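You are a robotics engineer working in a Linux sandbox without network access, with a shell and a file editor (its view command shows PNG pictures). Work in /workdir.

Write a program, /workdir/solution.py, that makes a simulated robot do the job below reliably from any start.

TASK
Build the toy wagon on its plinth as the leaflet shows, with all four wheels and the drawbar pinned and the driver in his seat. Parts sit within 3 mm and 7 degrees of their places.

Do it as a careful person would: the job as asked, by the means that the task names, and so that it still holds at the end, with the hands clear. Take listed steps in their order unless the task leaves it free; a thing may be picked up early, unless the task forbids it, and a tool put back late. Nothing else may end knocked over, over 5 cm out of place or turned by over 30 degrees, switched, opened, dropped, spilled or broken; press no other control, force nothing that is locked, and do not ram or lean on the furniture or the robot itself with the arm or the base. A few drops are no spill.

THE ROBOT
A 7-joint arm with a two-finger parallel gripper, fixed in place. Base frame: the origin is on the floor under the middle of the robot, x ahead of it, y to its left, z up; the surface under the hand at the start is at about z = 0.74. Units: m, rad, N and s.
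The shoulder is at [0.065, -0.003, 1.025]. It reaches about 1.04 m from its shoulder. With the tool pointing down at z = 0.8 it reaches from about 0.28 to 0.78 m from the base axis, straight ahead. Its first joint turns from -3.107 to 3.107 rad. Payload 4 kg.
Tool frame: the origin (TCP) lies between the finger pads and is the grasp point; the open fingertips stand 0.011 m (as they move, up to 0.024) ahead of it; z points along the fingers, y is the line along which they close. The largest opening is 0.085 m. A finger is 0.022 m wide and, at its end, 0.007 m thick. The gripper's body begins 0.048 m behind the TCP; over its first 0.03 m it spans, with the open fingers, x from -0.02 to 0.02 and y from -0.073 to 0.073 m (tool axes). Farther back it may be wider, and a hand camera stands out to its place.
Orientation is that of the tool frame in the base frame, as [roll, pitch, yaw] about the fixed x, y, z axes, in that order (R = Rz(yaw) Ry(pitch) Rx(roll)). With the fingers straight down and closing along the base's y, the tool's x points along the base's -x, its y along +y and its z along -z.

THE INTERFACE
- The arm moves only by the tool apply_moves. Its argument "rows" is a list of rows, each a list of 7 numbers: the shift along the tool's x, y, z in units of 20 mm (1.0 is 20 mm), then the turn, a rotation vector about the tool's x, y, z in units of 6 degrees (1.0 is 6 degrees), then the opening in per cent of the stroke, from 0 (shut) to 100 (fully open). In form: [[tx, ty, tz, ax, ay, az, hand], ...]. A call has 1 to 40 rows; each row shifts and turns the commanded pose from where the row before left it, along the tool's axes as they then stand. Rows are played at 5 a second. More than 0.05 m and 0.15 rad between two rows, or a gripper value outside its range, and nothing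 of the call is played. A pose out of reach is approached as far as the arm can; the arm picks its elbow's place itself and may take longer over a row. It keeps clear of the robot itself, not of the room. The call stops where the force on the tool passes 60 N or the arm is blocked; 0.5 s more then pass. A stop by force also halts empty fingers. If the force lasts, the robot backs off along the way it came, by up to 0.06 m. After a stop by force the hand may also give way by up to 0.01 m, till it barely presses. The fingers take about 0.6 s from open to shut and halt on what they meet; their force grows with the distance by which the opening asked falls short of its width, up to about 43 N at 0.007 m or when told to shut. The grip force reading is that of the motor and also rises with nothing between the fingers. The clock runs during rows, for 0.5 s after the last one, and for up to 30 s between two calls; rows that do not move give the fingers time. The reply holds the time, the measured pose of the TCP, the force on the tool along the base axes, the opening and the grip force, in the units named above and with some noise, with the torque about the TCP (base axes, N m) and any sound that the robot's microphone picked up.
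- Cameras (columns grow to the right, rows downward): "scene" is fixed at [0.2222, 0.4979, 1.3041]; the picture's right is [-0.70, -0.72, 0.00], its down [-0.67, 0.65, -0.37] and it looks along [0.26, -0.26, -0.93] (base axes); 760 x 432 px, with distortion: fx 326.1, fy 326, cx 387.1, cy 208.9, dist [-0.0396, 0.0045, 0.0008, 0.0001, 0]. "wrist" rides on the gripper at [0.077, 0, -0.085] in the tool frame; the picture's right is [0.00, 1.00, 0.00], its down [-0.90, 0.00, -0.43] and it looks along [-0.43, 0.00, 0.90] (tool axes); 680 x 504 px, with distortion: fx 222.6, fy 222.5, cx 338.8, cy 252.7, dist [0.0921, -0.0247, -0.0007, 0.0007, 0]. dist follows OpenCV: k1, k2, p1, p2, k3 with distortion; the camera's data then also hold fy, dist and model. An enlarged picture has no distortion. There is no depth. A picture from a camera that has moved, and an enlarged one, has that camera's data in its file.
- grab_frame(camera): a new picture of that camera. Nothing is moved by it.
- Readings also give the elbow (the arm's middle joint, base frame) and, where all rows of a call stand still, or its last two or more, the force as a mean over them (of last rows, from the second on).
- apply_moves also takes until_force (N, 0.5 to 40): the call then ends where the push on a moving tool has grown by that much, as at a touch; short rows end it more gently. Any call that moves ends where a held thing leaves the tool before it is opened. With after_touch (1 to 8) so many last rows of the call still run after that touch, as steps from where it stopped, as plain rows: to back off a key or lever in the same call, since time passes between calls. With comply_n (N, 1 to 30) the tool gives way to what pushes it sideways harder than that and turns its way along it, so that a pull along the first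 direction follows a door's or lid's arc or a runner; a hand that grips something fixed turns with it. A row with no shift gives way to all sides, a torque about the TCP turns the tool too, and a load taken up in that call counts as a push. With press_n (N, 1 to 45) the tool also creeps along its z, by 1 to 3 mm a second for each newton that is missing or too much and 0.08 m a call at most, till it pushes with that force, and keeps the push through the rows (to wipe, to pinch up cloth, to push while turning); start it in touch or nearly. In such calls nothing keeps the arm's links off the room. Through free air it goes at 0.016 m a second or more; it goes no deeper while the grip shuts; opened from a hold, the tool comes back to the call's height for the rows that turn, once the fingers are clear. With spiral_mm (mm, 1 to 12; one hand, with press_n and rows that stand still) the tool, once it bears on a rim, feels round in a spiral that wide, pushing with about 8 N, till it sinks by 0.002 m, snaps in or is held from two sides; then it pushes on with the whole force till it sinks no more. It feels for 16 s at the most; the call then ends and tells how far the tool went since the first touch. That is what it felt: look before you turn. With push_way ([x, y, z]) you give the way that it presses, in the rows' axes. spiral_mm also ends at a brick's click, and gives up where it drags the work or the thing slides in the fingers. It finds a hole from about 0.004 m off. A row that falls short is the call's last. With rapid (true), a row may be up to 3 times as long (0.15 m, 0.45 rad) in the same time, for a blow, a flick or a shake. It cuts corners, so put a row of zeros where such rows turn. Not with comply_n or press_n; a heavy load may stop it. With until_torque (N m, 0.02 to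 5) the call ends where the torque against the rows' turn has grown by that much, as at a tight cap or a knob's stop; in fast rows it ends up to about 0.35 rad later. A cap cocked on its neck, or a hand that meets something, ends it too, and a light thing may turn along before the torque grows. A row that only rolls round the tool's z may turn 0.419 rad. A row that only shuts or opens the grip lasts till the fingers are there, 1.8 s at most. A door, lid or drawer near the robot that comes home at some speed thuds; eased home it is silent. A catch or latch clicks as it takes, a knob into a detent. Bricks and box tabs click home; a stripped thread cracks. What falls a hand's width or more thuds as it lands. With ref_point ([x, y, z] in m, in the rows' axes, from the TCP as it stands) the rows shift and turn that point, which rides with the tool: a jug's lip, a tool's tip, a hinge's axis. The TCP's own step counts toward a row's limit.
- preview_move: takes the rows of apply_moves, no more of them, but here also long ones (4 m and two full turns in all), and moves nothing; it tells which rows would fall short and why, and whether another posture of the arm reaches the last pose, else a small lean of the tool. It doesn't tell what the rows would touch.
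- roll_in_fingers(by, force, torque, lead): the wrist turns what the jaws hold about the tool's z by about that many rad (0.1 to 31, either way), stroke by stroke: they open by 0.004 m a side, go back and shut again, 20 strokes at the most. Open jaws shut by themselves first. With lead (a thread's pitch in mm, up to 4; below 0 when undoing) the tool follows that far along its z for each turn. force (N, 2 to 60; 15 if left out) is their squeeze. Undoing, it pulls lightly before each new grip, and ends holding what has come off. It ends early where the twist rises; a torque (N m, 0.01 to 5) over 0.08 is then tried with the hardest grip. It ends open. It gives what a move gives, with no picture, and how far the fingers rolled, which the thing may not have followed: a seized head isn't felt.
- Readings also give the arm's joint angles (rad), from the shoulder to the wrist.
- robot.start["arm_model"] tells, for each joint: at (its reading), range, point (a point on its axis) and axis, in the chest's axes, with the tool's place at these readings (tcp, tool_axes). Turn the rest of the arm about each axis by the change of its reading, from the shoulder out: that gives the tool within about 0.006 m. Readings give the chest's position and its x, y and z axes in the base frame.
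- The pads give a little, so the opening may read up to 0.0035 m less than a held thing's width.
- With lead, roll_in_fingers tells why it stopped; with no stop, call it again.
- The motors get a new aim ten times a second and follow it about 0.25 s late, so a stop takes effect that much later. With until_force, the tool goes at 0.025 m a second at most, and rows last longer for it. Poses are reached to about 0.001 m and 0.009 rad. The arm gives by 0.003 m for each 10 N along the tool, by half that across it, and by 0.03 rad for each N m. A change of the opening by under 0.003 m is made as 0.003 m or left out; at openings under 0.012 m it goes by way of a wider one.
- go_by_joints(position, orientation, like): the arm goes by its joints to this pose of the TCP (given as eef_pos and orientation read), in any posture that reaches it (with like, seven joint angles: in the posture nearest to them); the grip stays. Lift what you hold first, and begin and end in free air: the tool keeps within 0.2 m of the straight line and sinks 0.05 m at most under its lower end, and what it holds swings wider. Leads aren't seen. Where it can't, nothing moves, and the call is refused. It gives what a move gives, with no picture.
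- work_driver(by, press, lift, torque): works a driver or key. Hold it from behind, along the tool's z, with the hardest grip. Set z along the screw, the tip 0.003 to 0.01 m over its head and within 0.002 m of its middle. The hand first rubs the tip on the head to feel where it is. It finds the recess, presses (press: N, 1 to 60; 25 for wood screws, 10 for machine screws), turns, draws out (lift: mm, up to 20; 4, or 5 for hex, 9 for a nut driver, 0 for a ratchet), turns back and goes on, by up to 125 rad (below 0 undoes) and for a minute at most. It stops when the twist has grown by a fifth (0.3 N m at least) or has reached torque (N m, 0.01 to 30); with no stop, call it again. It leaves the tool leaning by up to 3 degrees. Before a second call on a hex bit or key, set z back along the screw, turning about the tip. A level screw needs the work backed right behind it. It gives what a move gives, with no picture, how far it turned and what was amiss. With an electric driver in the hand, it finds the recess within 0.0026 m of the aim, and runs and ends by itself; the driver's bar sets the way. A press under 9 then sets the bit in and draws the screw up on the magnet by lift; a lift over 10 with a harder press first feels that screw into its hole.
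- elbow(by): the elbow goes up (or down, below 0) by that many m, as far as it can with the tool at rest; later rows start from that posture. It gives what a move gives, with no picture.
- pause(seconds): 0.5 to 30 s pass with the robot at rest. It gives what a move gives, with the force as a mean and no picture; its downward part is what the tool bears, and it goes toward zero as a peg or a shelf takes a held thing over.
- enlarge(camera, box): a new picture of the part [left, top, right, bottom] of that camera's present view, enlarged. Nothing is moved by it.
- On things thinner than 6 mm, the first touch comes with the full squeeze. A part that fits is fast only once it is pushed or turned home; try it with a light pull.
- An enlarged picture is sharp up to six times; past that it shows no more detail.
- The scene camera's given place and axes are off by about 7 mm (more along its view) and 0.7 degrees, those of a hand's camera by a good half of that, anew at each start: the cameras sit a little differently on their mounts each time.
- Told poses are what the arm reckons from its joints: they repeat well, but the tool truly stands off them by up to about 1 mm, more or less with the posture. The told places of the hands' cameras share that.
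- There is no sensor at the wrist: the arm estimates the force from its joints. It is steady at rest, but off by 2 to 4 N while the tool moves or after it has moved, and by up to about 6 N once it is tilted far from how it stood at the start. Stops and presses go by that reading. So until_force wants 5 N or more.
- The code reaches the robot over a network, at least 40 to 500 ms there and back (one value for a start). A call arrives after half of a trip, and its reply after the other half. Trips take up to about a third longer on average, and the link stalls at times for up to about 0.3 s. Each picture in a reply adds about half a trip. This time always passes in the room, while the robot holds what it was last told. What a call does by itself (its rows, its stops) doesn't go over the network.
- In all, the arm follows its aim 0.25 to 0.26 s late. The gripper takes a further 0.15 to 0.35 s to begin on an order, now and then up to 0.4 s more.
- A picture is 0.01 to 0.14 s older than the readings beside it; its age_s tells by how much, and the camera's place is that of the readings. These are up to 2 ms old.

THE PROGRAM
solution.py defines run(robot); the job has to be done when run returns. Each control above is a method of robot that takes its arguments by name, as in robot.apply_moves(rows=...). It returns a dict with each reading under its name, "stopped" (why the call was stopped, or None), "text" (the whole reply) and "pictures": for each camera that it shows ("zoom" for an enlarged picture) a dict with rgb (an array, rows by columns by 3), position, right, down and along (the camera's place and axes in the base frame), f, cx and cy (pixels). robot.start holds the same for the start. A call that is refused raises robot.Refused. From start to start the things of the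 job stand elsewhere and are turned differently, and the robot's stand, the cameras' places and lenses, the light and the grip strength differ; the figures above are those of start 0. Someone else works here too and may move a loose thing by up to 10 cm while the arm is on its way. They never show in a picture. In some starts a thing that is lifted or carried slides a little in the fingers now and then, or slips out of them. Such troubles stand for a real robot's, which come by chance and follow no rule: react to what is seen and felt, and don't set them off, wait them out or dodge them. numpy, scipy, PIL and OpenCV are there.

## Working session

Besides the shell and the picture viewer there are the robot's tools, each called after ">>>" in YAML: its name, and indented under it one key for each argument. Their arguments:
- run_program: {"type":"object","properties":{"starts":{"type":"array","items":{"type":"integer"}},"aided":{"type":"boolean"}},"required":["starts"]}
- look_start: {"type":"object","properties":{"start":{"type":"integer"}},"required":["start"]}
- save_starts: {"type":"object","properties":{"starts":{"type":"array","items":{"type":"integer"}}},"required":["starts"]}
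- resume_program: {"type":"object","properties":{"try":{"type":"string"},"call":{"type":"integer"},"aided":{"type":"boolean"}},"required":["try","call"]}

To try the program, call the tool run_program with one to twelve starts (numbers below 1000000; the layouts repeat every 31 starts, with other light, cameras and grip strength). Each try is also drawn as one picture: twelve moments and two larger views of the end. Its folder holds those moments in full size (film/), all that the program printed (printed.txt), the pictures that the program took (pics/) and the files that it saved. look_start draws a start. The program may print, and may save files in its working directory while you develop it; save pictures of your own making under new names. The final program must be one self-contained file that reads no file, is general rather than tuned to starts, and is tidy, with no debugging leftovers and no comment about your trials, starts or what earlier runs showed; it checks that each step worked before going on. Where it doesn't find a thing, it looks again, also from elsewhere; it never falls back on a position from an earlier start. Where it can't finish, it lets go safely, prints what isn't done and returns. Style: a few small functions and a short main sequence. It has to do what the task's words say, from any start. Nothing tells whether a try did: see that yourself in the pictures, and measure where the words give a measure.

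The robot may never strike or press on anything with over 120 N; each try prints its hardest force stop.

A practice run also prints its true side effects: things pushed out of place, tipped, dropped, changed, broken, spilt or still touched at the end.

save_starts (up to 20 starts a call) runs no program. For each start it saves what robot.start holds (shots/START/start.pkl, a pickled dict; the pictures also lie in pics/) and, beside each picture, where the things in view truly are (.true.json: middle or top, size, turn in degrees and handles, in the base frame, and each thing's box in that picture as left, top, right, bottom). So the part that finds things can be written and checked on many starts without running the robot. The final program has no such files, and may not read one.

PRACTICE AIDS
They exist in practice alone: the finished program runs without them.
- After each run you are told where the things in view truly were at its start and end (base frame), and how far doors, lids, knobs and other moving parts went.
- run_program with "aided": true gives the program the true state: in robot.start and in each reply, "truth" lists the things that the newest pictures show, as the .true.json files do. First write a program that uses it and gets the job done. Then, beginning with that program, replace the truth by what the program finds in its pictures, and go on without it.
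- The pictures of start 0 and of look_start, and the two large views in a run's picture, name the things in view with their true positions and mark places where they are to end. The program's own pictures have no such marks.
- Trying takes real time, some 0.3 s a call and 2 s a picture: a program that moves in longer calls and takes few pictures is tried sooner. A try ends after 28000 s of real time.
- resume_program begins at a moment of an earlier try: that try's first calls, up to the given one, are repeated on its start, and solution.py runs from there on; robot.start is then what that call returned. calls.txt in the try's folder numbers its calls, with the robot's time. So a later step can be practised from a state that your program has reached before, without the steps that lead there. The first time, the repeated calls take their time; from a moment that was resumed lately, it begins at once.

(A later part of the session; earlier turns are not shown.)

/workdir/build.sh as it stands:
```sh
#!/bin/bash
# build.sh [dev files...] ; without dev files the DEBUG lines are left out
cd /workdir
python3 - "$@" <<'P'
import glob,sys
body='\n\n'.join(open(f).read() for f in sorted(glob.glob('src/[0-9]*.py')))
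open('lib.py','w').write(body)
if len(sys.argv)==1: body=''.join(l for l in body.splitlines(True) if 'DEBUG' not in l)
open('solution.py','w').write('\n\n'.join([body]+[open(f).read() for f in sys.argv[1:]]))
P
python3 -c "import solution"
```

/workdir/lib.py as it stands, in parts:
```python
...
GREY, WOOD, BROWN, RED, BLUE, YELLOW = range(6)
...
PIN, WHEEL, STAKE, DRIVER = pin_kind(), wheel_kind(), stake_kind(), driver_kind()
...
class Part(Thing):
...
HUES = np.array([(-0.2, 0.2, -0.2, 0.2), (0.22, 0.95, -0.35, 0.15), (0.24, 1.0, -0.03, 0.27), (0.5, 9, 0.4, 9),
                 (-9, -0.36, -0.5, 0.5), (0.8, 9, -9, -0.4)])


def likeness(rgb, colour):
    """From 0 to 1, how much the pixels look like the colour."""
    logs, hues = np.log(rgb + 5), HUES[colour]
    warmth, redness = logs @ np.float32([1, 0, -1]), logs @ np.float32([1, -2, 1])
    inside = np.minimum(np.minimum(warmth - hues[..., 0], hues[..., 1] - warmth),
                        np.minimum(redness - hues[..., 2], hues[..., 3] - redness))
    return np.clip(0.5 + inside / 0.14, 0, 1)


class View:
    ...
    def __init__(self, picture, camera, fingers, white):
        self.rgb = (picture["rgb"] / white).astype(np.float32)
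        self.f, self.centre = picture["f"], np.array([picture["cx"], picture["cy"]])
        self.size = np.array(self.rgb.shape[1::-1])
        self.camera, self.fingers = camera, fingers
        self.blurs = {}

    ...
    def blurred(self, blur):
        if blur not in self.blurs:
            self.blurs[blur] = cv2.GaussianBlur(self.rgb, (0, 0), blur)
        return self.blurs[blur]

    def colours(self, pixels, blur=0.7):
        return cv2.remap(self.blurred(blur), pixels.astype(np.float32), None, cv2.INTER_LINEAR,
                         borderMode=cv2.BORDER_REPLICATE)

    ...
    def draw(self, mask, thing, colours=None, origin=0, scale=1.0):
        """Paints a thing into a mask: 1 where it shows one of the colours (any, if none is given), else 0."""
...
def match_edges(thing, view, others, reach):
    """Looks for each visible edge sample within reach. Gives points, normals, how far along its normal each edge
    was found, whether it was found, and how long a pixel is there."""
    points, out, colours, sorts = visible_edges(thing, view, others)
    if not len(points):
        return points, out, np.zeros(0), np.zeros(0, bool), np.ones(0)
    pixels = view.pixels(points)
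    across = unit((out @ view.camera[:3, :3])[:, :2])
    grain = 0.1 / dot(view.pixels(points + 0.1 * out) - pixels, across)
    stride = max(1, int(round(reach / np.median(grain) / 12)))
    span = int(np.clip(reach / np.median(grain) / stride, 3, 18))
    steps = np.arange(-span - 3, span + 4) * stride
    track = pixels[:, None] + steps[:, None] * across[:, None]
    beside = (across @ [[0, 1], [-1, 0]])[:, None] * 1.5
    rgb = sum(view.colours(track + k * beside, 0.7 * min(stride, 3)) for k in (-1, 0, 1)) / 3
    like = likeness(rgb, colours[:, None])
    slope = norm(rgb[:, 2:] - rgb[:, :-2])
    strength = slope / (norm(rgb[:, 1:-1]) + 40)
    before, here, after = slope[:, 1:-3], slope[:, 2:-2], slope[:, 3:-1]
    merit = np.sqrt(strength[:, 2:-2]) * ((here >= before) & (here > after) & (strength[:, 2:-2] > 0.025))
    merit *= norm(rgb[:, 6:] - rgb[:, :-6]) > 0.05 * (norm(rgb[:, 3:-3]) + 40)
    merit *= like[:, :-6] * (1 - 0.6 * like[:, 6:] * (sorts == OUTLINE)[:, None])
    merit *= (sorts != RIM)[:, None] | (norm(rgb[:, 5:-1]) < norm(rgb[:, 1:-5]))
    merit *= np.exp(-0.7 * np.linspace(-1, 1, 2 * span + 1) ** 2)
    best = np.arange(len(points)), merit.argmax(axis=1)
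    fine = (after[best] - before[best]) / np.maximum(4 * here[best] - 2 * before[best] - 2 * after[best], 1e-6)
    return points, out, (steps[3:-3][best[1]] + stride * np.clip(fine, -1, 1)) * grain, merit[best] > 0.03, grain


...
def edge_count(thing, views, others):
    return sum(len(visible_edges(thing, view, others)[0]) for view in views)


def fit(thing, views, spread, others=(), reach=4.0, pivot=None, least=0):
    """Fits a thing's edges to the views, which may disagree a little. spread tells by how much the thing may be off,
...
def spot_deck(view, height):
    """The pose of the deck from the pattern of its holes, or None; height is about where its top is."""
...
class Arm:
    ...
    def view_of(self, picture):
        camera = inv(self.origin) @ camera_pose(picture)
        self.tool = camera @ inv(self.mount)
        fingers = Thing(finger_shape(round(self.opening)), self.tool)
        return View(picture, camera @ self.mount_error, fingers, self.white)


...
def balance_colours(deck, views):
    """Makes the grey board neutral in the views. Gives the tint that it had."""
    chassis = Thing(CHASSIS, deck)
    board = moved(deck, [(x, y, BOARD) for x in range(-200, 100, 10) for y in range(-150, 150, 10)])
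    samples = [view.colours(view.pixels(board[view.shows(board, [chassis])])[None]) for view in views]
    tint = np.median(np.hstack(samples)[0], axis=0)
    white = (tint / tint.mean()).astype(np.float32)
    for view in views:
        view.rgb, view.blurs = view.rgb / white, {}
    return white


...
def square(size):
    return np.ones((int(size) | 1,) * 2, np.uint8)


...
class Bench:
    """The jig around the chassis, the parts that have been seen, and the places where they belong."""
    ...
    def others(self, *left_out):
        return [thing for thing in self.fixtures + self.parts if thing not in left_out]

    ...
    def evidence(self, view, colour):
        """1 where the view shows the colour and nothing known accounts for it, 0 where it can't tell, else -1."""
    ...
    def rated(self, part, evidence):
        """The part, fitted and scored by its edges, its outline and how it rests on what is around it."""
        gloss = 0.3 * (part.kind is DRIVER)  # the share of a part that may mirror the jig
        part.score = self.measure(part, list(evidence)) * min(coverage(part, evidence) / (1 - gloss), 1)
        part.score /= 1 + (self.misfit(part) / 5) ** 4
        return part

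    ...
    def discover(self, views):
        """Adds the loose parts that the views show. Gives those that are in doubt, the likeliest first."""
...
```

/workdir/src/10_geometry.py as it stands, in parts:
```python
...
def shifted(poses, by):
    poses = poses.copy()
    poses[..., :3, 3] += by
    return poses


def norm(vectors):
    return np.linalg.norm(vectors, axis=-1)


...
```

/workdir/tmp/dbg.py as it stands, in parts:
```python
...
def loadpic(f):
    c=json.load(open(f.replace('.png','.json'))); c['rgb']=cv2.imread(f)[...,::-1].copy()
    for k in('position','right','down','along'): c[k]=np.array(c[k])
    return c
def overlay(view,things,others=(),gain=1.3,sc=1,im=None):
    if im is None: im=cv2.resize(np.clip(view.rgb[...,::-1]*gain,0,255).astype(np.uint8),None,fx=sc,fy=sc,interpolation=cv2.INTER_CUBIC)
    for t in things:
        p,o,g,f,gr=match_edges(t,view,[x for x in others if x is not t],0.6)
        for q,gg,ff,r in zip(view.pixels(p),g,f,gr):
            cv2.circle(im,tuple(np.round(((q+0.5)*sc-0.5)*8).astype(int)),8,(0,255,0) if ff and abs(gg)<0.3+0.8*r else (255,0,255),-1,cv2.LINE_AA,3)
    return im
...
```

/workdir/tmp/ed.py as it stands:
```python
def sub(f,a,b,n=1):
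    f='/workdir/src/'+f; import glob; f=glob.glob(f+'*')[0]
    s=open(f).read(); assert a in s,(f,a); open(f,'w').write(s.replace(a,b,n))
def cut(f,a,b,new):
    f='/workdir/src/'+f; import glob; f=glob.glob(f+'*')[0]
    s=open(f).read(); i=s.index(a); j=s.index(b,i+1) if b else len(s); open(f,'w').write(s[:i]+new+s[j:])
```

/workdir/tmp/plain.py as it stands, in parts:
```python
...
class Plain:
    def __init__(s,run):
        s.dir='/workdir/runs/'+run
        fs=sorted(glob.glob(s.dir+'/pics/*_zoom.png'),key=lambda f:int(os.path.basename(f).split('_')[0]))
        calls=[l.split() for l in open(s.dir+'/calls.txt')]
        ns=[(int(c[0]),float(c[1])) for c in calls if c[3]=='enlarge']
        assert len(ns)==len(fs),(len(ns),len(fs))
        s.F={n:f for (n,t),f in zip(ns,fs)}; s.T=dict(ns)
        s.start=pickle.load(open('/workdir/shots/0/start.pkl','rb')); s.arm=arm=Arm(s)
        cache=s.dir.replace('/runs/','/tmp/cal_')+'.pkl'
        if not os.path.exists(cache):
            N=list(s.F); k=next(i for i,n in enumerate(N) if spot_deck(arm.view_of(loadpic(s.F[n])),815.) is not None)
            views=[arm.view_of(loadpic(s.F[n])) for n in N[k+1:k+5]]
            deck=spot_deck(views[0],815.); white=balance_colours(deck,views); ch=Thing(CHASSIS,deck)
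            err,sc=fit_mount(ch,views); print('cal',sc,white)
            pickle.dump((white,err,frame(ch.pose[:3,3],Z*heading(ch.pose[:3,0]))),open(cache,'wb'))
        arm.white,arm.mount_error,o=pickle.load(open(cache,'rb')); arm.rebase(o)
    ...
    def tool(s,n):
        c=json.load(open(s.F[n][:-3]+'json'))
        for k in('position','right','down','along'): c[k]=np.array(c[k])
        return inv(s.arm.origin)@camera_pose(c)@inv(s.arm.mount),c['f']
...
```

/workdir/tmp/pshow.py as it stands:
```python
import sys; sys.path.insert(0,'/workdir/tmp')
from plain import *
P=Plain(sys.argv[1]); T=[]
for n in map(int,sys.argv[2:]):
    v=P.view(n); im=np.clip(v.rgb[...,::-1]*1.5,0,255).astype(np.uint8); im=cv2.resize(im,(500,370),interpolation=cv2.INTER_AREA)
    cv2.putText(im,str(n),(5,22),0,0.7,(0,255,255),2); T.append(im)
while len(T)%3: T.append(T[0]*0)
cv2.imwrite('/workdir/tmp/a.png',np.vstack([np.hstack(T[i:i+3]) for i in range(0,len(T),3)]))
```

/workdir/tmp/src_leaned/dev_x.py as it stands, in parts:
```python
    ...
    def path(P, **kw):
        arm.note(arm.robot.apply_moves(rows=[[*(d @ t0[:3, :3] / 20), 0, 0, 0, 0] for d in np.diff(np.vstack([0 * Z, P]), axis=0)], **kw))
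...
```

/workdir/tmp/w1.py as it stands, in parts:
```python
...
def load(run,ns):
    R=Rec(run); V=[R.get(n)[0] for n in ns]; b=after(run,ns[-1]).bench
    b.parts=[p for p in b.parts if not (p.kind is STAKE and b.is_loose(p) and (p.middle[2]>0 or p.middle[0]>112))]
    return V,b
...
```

View /workdir/tmp/a.png

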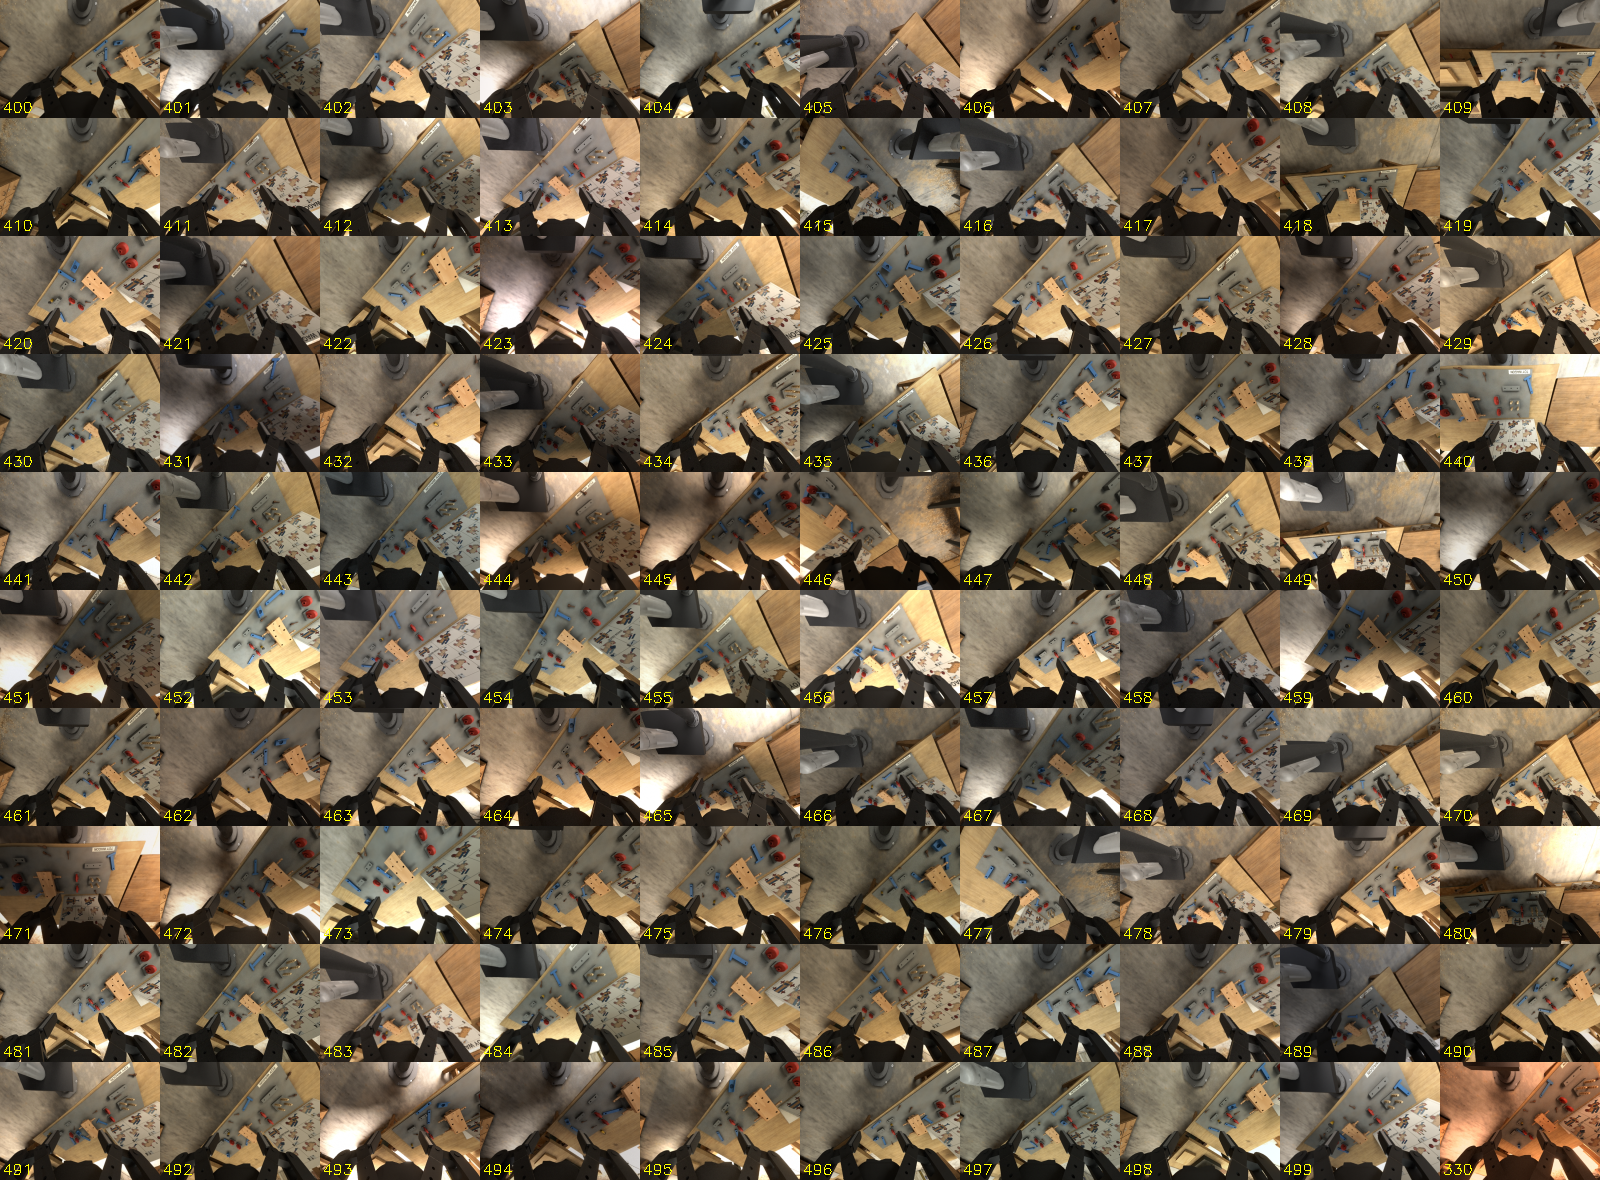

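```bash
cd /workdir
python3 - <<'P'
import sys; sys.path.insert(0,'tmp')
from ed import *
sub('30','''def likeness(rgb, colour):''','''def neutral(rgb, white):
    return np.float32(np.maximum((rgb + TOE) / white - TOE, 0))


def likeness(rgb, colour):''')
sub('30','''(0.8, 9, -9, -0.4)])
''','''(0.8, 9, -9, -0.4)])
TOE = 20.0  # a colour cast scales the pixel values as if black lay this far below 0
''')
sub('30','''self.rgb = (picture["rgb"] / white).astype(np.float32)''','''self.rgb = neutral(picture["rgb"], white)''')
sub('45','''    tint = np.median(np.hstack(samples)[0], axis=0)
    white = (tint / tint.mean()).astype(np.float32)
    for view in views:
        view.rgb, view.blurs = view.rgb / white, {}''','''    tint = np.median(np.hstack(samples)[0], axis=0) + TOE
    white = tint / tint.mean()
    for view in views:
        view.rgb, view.blurs = neutral(view.rgb, white), {}''')
s=open('tmp/plain.py').read()
a=s.index("            N=list(s.F); k=next"); b=s.index("            deck=spot_deck(views[0]")
s=s[:a]+"""            N=list(s.F); k=next(i for i,n in enumerate(N) if json.load(open(s.F[n][:-3]+'json'))['position'][2]<0.975)
            views=[arm.view_of(loadpic(s.F[n])) for n in N[k-1:k+3]]
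"""+s[b:]
open('tmp/plain.py','w').write(s)
P
./build.sh; rm tmp/cal_*; cat > tmp/hue3a.py <<'P'
"""collects pin test cases"""
import sys; sys.path.insert(0,'/workdir/tmp')
from plain import *
lib.DEBUG=False
cases=[]
for d in sorted(glob.glob(f'/workdir/runs/{sys.argv[1]}_start*')):
    run=d.split('/')[-1]; P=Plain(run); N=list(P.F); T={n:P.tool(n) for n in N}; b=Bench()
    for k in (4,5,6,7,9):
        slot=b.places[k]; hover=Part(PIN,shifted(slot.pose,Z*33)); got=0
        for n in N:
            if got<(3 if k==9 else 1) and norm(T[n][0][:3,3]-hover.middle-Z*22)<26:
                v=P.view(n,14); others=b.fixtures+[Part(s.kind,s.pose) for s in b.places[:4]]
                pose,sc=fit(hover,[v],(3,3,3,3,3,1),others,4)
                if sc>0.25: cases.append((run,'hand',k,[n],pose)); got+=1
    got=0
    for n,m in zip(N,N[1:]):
        if 100<n and got<(5 if '9330' not in run else 14) and 50<T[n][0][2,3]<62 and 50<T[m][0][2,3]<62 and abs(norm((T[n][0]-T[m][0])[:3,3])-118)<6:
            V=[P.view(n),P.view(m)]; b=Bench(); b.parts=[Part(s.kind,s.pose) for s in b.places[:4]]
            mid=((T[n][0]+T[m][0])/2@[30,0,105,1])[:3]
            if norm(mid[:2])<120: continue
            b.discover(V)
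            for p in b.parts:
                if p.kind is PIN and norm(p.middle-mid)<20: cases.append((run,'lie',0,[n,m],p.pose)); got+=1; break
pickle.dump(cases,open(f'/workdir/tmp/pins_{sys.argv[1]}.pkl','wb')); print(len(cases))
P
export OMP_NUM_THREADS=1; (timeout 560 python3 tmp/hue3a.py 054 2>&1 | tail -13 | tr '\n' ';' ) & timeout 560 python3 /workdir/tmp/hue3a.py 055 2>&1 | tail -13 | tr '\n' ';'; wait
```

```text
cal 0.962457337883959 [1.06 1.02 0.92];cal 0.9591049382716049 [1.08 1.02 0.9 ];cal 0.9508259700345755 [1.03 1.02 0.95];cal 0.9701550387596899 [1.04 1.01 0.95];cal 0.9596322941646682 [1.03 1.02 0.95];cal 0.9684857801691007 [1.09 1.01 0.89];cal 0.9593139210211408 [1.07 1.01 0.92];cal 0.9704258675078864 [1.08 1.03 0.89];cal 0.9587388088750487 [1.07 1.03 0.9 ];cal 0.9684756584197926 [1.03 1.02 0.95];cal 0.9623574144486692 [1.05 1.01 0.94];cal 0.9378955696202531 [1.05 1.02 0.93];90;cal 0.9568899153194765 [1.12 1.01 0.87];cal 0.9705882352941176 [1.04 1.02 0.94];cal 0.9680808080808081 [1.06 1.   0.94];cal 0.97610513739546 [1.08 1.   0.91];cal 0.971847739888977 [1.06 1.02 0.92];cal 0.9627184466019417 [1.04 1.02 0.94];cal 0.9625541978715018 [1.05 1.02 0.93];cal 0.9654300168634065 [1.07 1.01 0.92];cal 0.96726992683866 [1.06 1.03 0.92];cal 0.965999244427654 [1.01 1.03 0.96];cal 0.9590443686006825 [1.09 1.02 0.89];cal 0.9672809326814592 [1.3  0.96 0.74];107;
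```

```bash
cd /workdir && cat > tmp/hue3.py <<'P'
import sys; sys.path.insert(0,'/workdir/tmp')
from plain import *
lib.DEBUG=False
cases=sum((pickle.load(open(f,'rb')) for f in sorted(glob.glob('/workdir/tmp/pins_*.pkl'))),[])
H0=lib.HUES.copy()
def mk(off,slant=0):
    def likeness(rgb, colour):
        logs, hues = np.log(rgb + off), lib.HUES[colour]
        warmth, redness = logs @ np.float32([1, 0, -1]), logs @ np.float32([1, -2, 1])
        inside = np.minimum(np.minimum(warmth - hues[..., 0], hues[..., 1] - warmth), np.minimum(redness - hues[..., 2], hues[..., 3] - redness))
        return np.clip(0.5 + inside / 0.14, 0, 1)
    return likeness
VAR=eval(sys.argv[1]); PL={}; res={i:[] for i in range(len(VAR))}; px=[]
for run,sort,k,ns,pose in cases:
    P=PL.setdefault(run,None) or Plain(run); PL[run]=P
    V=[P.view(n,14 if sort=='hand' else 85) for n in ns]; b=Bench(); b.parts=[Part(s.kind,s.pose) for s in b.places[:4]]
    m=V[0].draw(np.zeros(V[0].rgb.shape[:2],np.uint8),Part(PIN,pose)); V[0].draw(m,V[0].fingers,())
    q=V[0].blurred(1.0)[cv2.erode(m,square(7))>0]; px.append((run,sort,q[::max(len(q)//300,1)]))
    for i,(off,brown) in enumerate(VAR):
        lib.likeness=mk(off); lib.HUES[BROWN]=brown or H0[BROWN]; p=Part(PIN,pose)
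        if sort=='hand': sc=fit(p,V,(1.5,1.5,1.5,2,2,2),b.others(),3,least=0.9*edge_count(p,V,b.others()))[1]
        else: sc=b.rated(p,{v:b.evidence(v,BROWN) for v in V}).score
        res[i].append(sc)
pickle.dump(px,open('/workdir/tmp/pinpx.pkl','wb'))
odd=np.array(['9330' in c[0] for c in cases]); hand=np.array([c[1]=='hand' for c in cases])
for i,v in enumerate(VAR):
    r=np.array(res[i]); print(v,*('%s %s'%(nm,np.percentile(r[m],[0,10,50])) for nm,m in (('hand',hand&~odd),('9330',hand&odd),('lie',~hand&~odd),('9330',~hand&odd))))
P
export OMP_NUM_THREADS=1; python3 tmp/hue3.py "[(5,None),(12,None),(20,None)]" & python3 /workdir/tmp/hue3.py "[(5,(0.24,1.4,-0.06,0.35)),(12,(0.22,1.2,-0.05,0.35)),(12,(0.22,1.2,-0.05,0.45))]"; wait; cd /workdir; python3 - <<'P'
import pickle,numpy as np
np.set_printoptions(precision=2,suppress=True)
px=pickle.load(open('tmp/pinpx.pkl','rb'))
for odd in (0,1):
  q=np.vstack([p for r,s,p in px if ('9330' in r)==odd])
  for lo,hi in ((0,8),(8,15),(15,25),(25,40),(40,70),(70,255)):
    m=q[(q[:,1]>=lo)&(q[:,1]<hi)]; o='%d g%d n%d'%(odd,lo,len(m))
    if len(m)<20: continue
    for off in (5,20):
        l=np.log(m+off); o+=' | off%d w%s r%s'%(off,np.percentile(l@[1,0,-1],[5,50,95]),np.percentile(l@[1,-2,1],[5,50,95]))
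    print(o)
P
```

```text
(5, None) hand [0.   0.45 0.86] 9330 [0.15 0.22 0.59] lie [0.69 0.87 0.92] 9330 [0.88 0.89 0.92]
(12, None) hand [0.   0.41 0.88] 9330 [0.27 0.27 0.61] lie [0.71 0.86 0.9 ] 9330 [0.88 0.89 0.91]
(20, None) hand [0.   0.42 0.86] 9330 [0.28 0.28 0.64] lie [0.71 0.85 0.89] 9330 [0.86 0.86 0.88]
(5, (0.24, 1.4, -0.06, 0.35)) hand [0.   0.42 0.88] 9330 [0.26 0.27 0.62] lie [0.68 0.86 0.92] 9330 [0.87 0.9  0.92]
(12, (0.22, 1.2, -0.05, 0.35)) hand [0.18 0.44 0.89] 9330 [0.   0.18 0.69] lie [0.68 0.86 0.91] 9330 [0.86 0.89 0.92]
(12, (0.22, 1.2, -0.05, 0.45)) hand [0.18 0.42 0.89] 9330 [0.   0.18 0.73] lie [0.68 0.86 0.91] 9330 [0.86 0.89 0.92]
0 g0 n7574 | off5 w[-0.18  0.34  1.41] r[0.13 0.32 1.25] | off20 w[-0.06  0.15  0.8 ] r[0.06 0.14 0.72]
0 g8 n9202 | off5 w[0.24 0.54 1.44] r[0.04 0.17 1.02] | off20 w[0.13 0.29 0.92] r[0.04 0.11 0.71]
0 g15 n13134 | off5 w[0.21 0.55 0.89] r[0.01 0.11 0.21] | off20 w[0.13 0.35 0.55] r[0.03 0.08 0.15]
0 g25 n10952 | off5 w[0.2  0.49 0.76] r[0.03 0.1  0.16] | off20 w[0.14 0.35 0.53] r[0.04 0.08 0.12]
0 g40 n7007 | off5 w[-0.02  0.47  0.67] r[-0.04  0.09  0.14] | off20 w[-0.01  0.38  0.52] r[-0.03  0.08  0.12]
0 g70 n6505 | off5 w[-0.01  0.32  0.58] r[-0.08 -0.    0.11] | off20 w[-0.01  0.28  0.51] r[-0.06  0.    0.1 ]
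1 g0 n500 | off5 w[-0.91 -0.28  0.27] r[0.21 0.5  0.78] | off20 w[-0.33 -0.12  0.14] r[0.12 0.21 0.34]
1 g8 n407 | off5 w[0.04 0.36 0.65] r[0.17 0.33 0.54] | off20 w[0.02 0.2  0.38] r[0.1  0.19 0.3 ]
1 g15 n485 | off5 w[0.25 0.52 0.74] r[0.05 0.14 0.25] | off20 w[0.16 0.34 0.47] r[0.05 0.1  0.17]
1 g25 n1592 | off5 w[0.41 0.51 0.66] r[0.03 0.09 0.15] | off20 w[0.29 0.37 0.47] r[0.04 0.08 0.12]
1 g40 n2368 | off5 w[0.4  0.51 0.61] r[0.05 0.1  0.14] | off20 w[0.32 0.4  0.48] r[0.05 0.09 0.12]
1 g70 n1220 | off5 w[-0.02  0.07  0.6 ] r[-0.04  0.    0.13] | off20 w[-0.02  0.06  0.52] r[-0.03  0.    0.12]
```

```bash
cd /workdir && cat > tmp/hue4.py <<'P'
import sys; sys.path.insert(0,'/workdir/tmp')
from plain import *
lib.DEBUG=False
f=f'/workdir/tmp/pins_{sys.argv[1]}.pkl'; cases=pickle.load(open(f,'rb')); out=[]; T=[]
for run,sort,k,ns,pose in cases:
    if sort=='hand':
        P=Plain(run); v=P.view(ns[0],14); b=Bench(); b.parts=[Part(s.kind,s.pose) for s in b.places[:4]]; fits=[]
        for dz in (24,28,31,34,37):
            p=Part(PIN,shifted(b.places[k].pose,Z*dz)); fits.append(fit(p,[v],(1.5,1.5,1.5,2,2,2),b.others(),4,least=0.9*edge_count(p,[v],b.others())))
        pose,sc=max(fits,key=lambda e:e[1])
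        if sc<0.72:
            im=cv2.resize(overlay(v,[Part(PIN,pose)],b.others(),1.6),(380,280),interpolation=cv2.INTER_AREA); cv2.putText(im,'%s %d %.2f'%(run[9:],ns[0],sc),(5,22),0,0.6,(0,255,255),2); T.append(im)
    out.append((run,sort,k,ns,pose))
pickle.dump(out,open(f,'wb')); print(len(T)); T=T[-12:]
while len(T)%4: T.append(T[0]*0)
cv2.imwrite(f'/workdir/tmp/a{sys.argv[1]}.png',np.vstack([np.hstack(T[i:i+4]) for i in range(0,len(T),4)]))
P
export OMP_NUM_THREADS=1; python3 tmp/hue4.py 054 & python3 /workdir/tmp/hue4.py 055; wait
```

```text
12
16
```

View /workdir/tmp/a055.png

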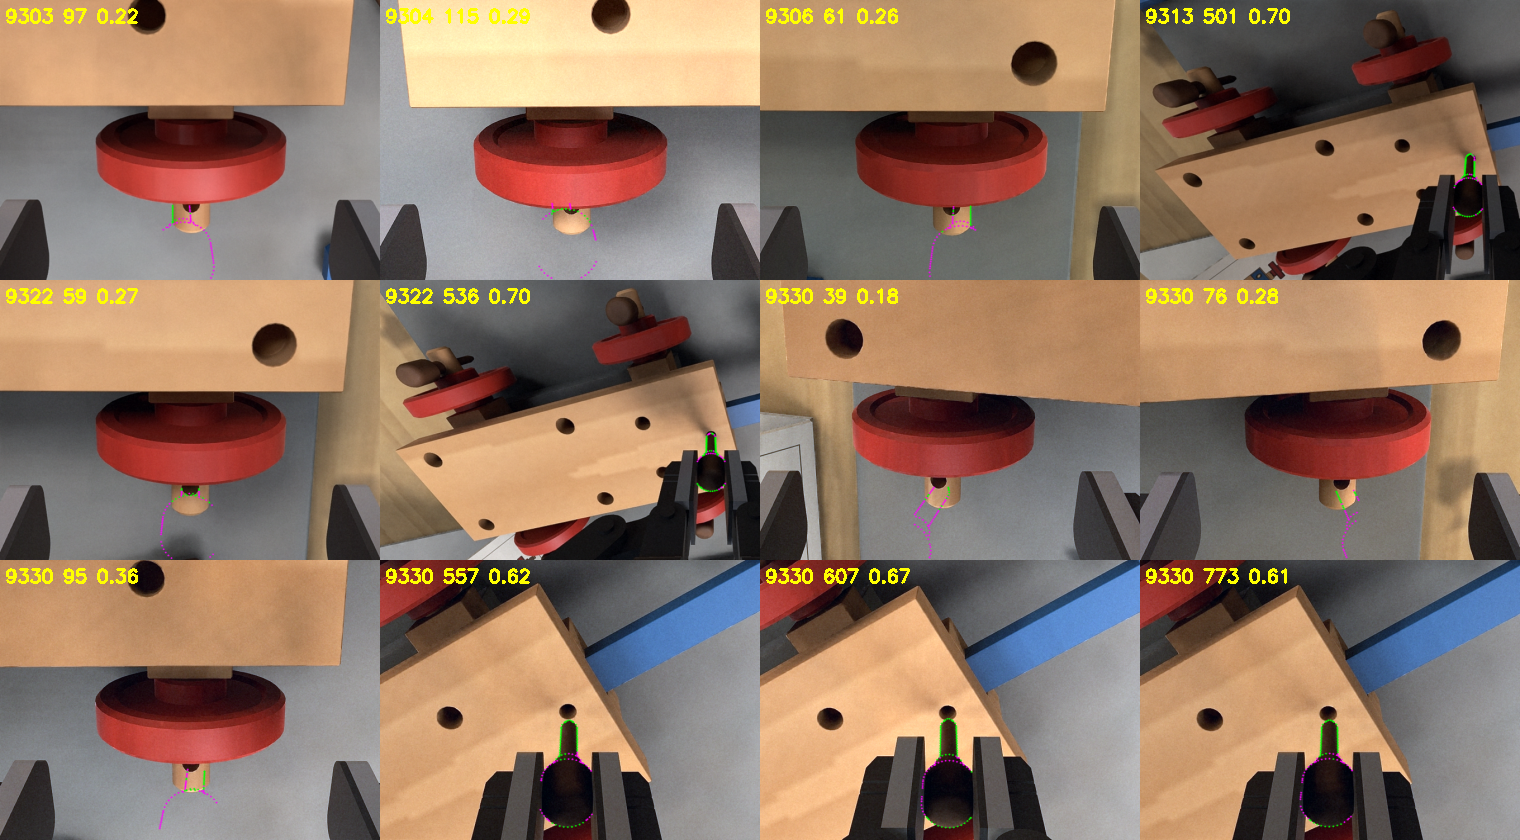

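```bash
cd /workdir && python3 - <<'P'
s=open('tmp/hue3.py').read()
s=s.replace("for i,v in enumerate(VAR):\n    r=","neg=hand&np.array([c[3][0]<125 for c in cases])\nfor i,v in enumerate(VAR):\n    r=").replace("('hand',hand&~odd),('9330',hand&odd)","('hand',hand&~odd&~neg),('9330',hand&odd&~neg)").replace("('9330',~hand&odd))))","('9330',~hand&odd))),'neg',np.percentile(r[neg],[50,90,100]))")
s=s.replace("def mk(off,slant=0):","def mk(off,dark=0):").replace("        return np.clip(0.5 + inside / 0.14, 0, 1)","        return np.clip(0.5 + (inside + dark / (rgb.max(axis=-1) + 5) ** 2) / 0.14, 0, 1)").replace("(off,brown) in","(off,brown,dark) in").replace("mk(off)","mk(off,dark)")
open('tmp/hue3.py','w').write(s)
P
export OMP_NUM_THREADS=1; python3 tmp/hue3.py "[(5,None,0),(10,None,0),(5,None,100),(10,None,100)]" & python3 /workdir/tmp/hue3.py "[(5,(0.24,1.2,-0.04,0.35),0),(5,(0.24,1.2,-0.04,0.35),100),(5,None,200),(5,None,50)]"; wait
```

```text
(5, None, 0) hand [0.21 0.78 0.89] 9330 [0.59 0.59 0.63] lie [0.69 0.87 0.92] 9330 [0.88 0.89 0.92] neg [0.28 0.39 0.45]
(10, None, 0) hand [0.23 0.83 0.9 ] 9330 [0.62 0.62 0.64] lie [0.7  0.86 0.91] 9330 [0.88 0.89 0.91] neg [0.28 0.34 0.38]
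(5, None, 100) hand [0.22 0.9  0.94] 9330 [0.7  0.72 0.79] lie [0.66 0.86 0.93] 9330 [0.89 0.92 0.94] neg [0.29 0.39 0.41]
(10, None, 100) hand [0.22 0.9  0.94] 9330 [0.83 0.84 0.87] lie [0.66 0.85 0.93] 9330 [0.89 0.91 0.94] neg [0.29 0.34 0.39]
(5, (0.24, 1.2, -0.04, 0.35), 0) hand [0.19 0.83 0.91] 9330 [0.62 0.63 0.65] lie [0.69 0.87 0.92] 9330 [0.89 0.9  0.92] neg [0.28 0.34 0.39]
(5, (0.24, 1.2, -0.04, 0.35), 100) hand [0.23 0.9  0.94] 9330 [0.77 0.79 0.83] lie [0.66 0.85 0.93] 9330 [0.87 0.92 0.94] neg [0.29 0.37 0.38]
(5, None, 200) hand [0.22 0.89 0.94] 9330 [0.89 0.89 0.9 ] lie [0.63 0.81 0.94] 9330 [0.86 0.92 0.95] neg [0.31 0.39 0.43]
(5, None, 50) hand [0.24 0.89 0.93] 9330 [0.64 0.65 0.68] lie [0.68 0.87 0.93] 9330 [0.89 0.91 0.94] neg [0.29 0.38 0.4 ]
```

```bash
cd /workdir && python3 - <<'P'
import sys; sys.path.insert(0,'tmp')
from ed import *
sub('30','''def likeness(rgb, colour):
    """From 0 to 1, how much the pixels look like the colour."""''','''def likeness(rgb, colour, leeway=0.0):
    """From 0 to 1, how much the pixels look like the colour, with its ranges widened by the leeway."""''')
sub('30','np.clip(0.5 + inside / 0.14, 0, 1)','np.clip(0.5 + (inside + leeway) / 0.14, 0, 1)')
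sub('30','''    like = likeness(rgb, colours[:, None])
''','''    shade = (colours == BROWN)[:, None] * 150 / (rgb.max(axis=-1) + 5) ** 2  # a dark pin hardly shows its hue
    like = likeness(rgb, colours[:, None], shade)
''')
s=open('tmp/hue3.py').read().replace("lib.likeness=mk(off,dark); ",""); open('tmp/hue5.py','w').write(s)
P
./build.sh; cat > tmp/hue6.py <<'P'
import sys; sys.path.insert(0,'/workdir/tmp')
from plain import *
lib.DEBUG=False
L=lib.likeness; res=[[],[]]
for d in sorted(glob.glob('/workdir/runs/05[45]_start*')):
    P=Plain(d.split('/')[-1]); b=Bench()
    N=[n for n in P.F if abs(P.tool(n)[0][2,3]-218)<14 and abs(P.tool(n)[0][0,3]+150)<12][:4]
    sets=[([P.view(n) for n in N],b.holders),([P.view(n) for n in P.F if n<N[0]][-3:],b.places)]
    for i in (0,1):
        lib.likeness=L if i else (lambda r,c,l=0:L(r,c))
        for V,slots in sets:
            for s in slots:
                if s.kind is PIN:
                    least=0.85*edge_count(Part(PIN,s.pose),V,b.others())
                    res[i].append(max(fit(Part(PIN,shifted(s.pose,Z*o)),V,(1.5,1.5,2,2,2,2),b.others(),3,least=least)[1] for o in (0,11,22)))
for r in res: print(np.percentile(r,[50,90,99,100]))
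P
export OMP_NUM_THREADS=1; python3 tmp/hue5.py "[(5,None,0)]" & python3 /workdir/tmp/hue6.py; wait
```

```text
(5, None, 0) hand [0.22 0.9  0.94] 9330 [0.84 0.85 0.88] lie [0.69 0.87 0.92] 9330 [0.89 0.91 0.92] neg [0.3  0.36 0.46]
[0.13 0.25 0.3  0.31]
[0.17 0.27 0.33 0.33]
```

```bash
cd /workdir && cat > tmp/surv.py <<'P'
import sys; sys.path.insert(0,'/workdir/tmp')
from plain import *
for run in sys.argv[1:]:
    P=Plain(run); T={n:P.tool(n)[0][:3,3] for n in P.F}
    print(run,'survey',[n for n,t in T.items() if abs(t[2]-218)<14 and abs(t[0]+150)<12 and t[1]>300],'check',[n for n,t in T.items() if norm(t-(-30,50,105))<9])
P
python3 tmp/surv.py 055_start9301 055_start9311
```

```text
055_start9301 survey [21, 200, 540, 700, 1083, 1272, 1356] check [204, 548, 688, 702, 723, 750, 1095, 1288, 1291, 1360, 1405]
055_start9311 survey [23, 645] check [638, 655, 702, 734, 807]
```

```bash
cd /workdir && python3 tmp/plain.py 055_start9311 632 690; python3 tmp/plain.py 055_start9301 660 800; python3 tmp/pshow.py 055_start9311 638 640 642; cp tmp/a.png tmp/b.png; python3 - <<'P'
import sys; sys.path.insert(0,'/workdir/tmp')
from plain import *
P=Plain('055_start9301'); N=[n for n in P.F if 680<=n<=694]; print(N)
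import subprocess; subprocess.run(['python3','tmp/pshow.py','055_start9301',*map(str,N[:6])])
cv2.imwrite('tmp/a.png',np.vstack([cv2.imread('tmp/b.png'),cv2.imread('tmp/a.png')]))
P
```

```text
634 [-7, -28, 96]; 636 [-30, -49, 100]; 638 [-29, 50, 101]; 641 [-4, 81, 78]; 643 [98, 20, 79]; 645 [-149, 316, 216]; 647 [-150, 105, 214]; 649 [-149, -105, 215]; 652 [-150, -315, 214]; 655 [-31, 50, 100]; 657 [-30, -50, 101]; 660 [32, 17, 84]; 662 [31, 137, 84]; 664 [61, 84, 66]; 669 [62, 84, 15]; 671 [61, 84, 15]; 673 [61, 83, 15]; 675 [61, 84, 14]; 679 [61, 80, 59]; 681 [64, 17, 86]; 683 [-35, 76, 58]; 685 [61, 82, 64]; 690 [62, 82, 15]
664 [64, 117, 61]; 666 [-36, 178, 38]; 669 [8, 141, 4]; 678 [-7, -48, 48]; 685 [-7, -90, 57]; 688 [-30, 49, 98]; 691 [-30, -50, 98]; 694 [-150, -315, 213]; 696 [-151, -106, 213]; 698 [-150, 105, 213]; 700 [-151, 315, 214]; 702 [-30, 50, 99]; 704 [-30, -50, 99]; 706 [-6, 300, 47]; 714 [81, -30, 64]; 721 [75, -35, 96]; 723 [-30, 49, 98]; 725 [-30, -50, 98]; 727 [-225, 53, 45]; 729 [-166, 158, 47]; 731 [-169, 90, 11]; 739 [37, 28, 86]; 746 [38, 28, 123]; 748 [-30, -50, 99]; 750 [-30, 50, 98]; 752 [-78, -338, 46]; 754 [-79, -456, 45]; 756 [-47, -395, 10]; 764 [37, -29, 87]; 771 [38, -29, 123]; 773 [7, 32, 158]; 775 [7, -90, 157]; 777 [34, -27, 125]; 788 [23, -28, 110]; 790 [9, 32, 156]; 792 [10, -89, 157]; 794 [35, -28, 123]
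[685, 688, 691, 694]Traceback (most recent call last):
  File "/workdir/tmp/pshow.py", line 5, in <module>
    v=P.view(n); im=np.clip(v.rgb[...,::-1]*1.5,0,255).astype(np.uint8); im=cv2.resize(im,(500,370),interpolation=cv2.INTER_AREA)
  File "/workdir/tmp/plain.py", line 22, in view
    s.arm.opening=opening; return s.arm.view_of(loadpic(s.F[n]))
                                                        ~~~^^^
KeyError: 640
Traceback (most recent call last):
  File "<stdin>", line 5, in <module>
ValueError: all the input array dimensions except for the concatenation axis must match exactly, but along dimension 1, the array at index 0 has size 1600 and the array at index 1 has size 1500
```

View /workdir/tmp/a.png

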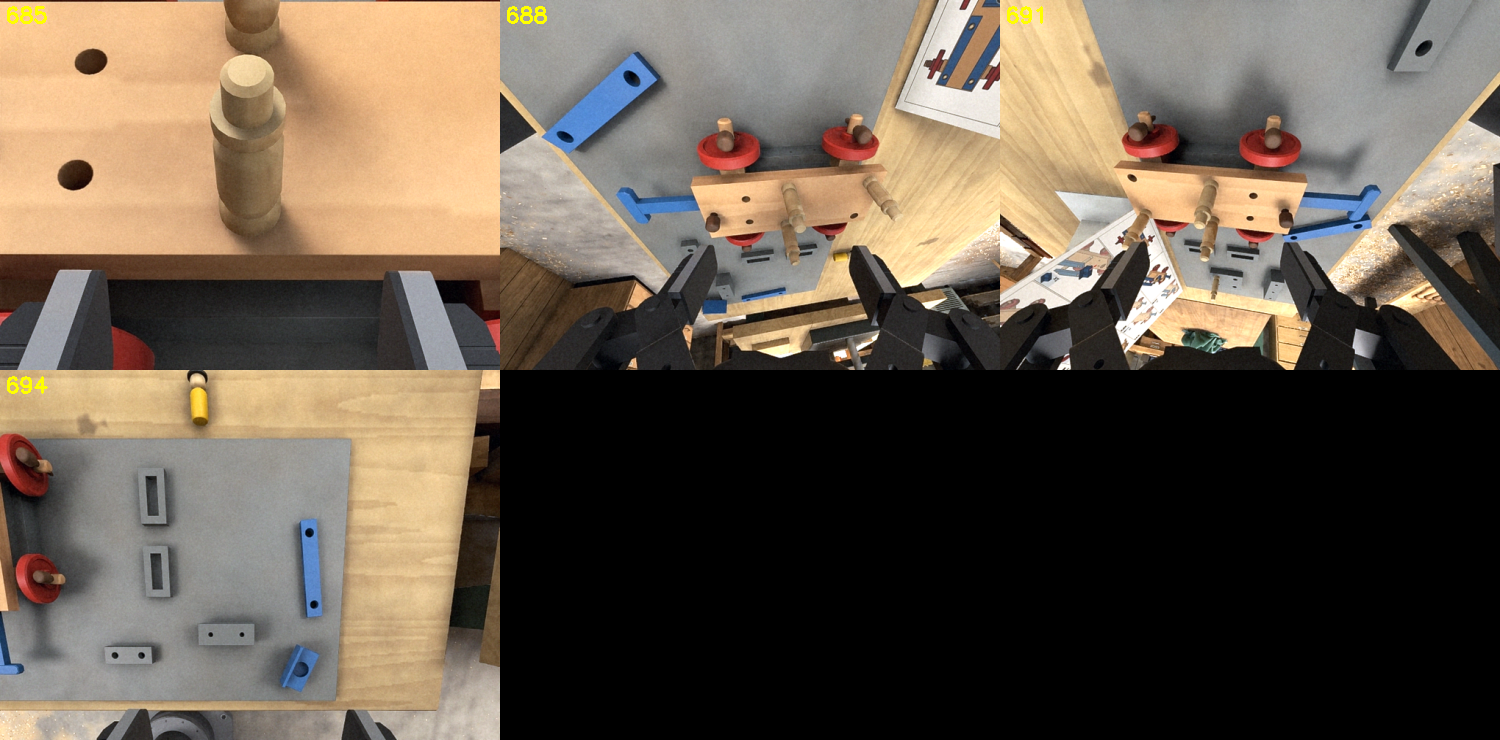

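```bash
cd /workdir; python3 tmp/plain.py 055_start9301 544 580;  python3 tmp/pshow.py 055_start9311 641 660 681; cp tmp/a.png tmp/b.png; python3 tmp/pshow.py 055_start9301 548 550 771 773 775 790; python3 -c "
import cv2,numpy as np
cv2.imwrite('tmp/a.png',np.vstack([cv2.imread('tmp/b.png'),cv2.imread('tmp/a.png')]))"
```

```text
544 [-150, -105, 214]; 546 [-150, -315, 214]; 548 [-31, 50, 99]; 550 [-29, -50, 99]; 552 [-38, 290, 47]; 561 [81, 26, 65]; 570 [76, 21, 96]; 572 [-52, 348, 48]
```

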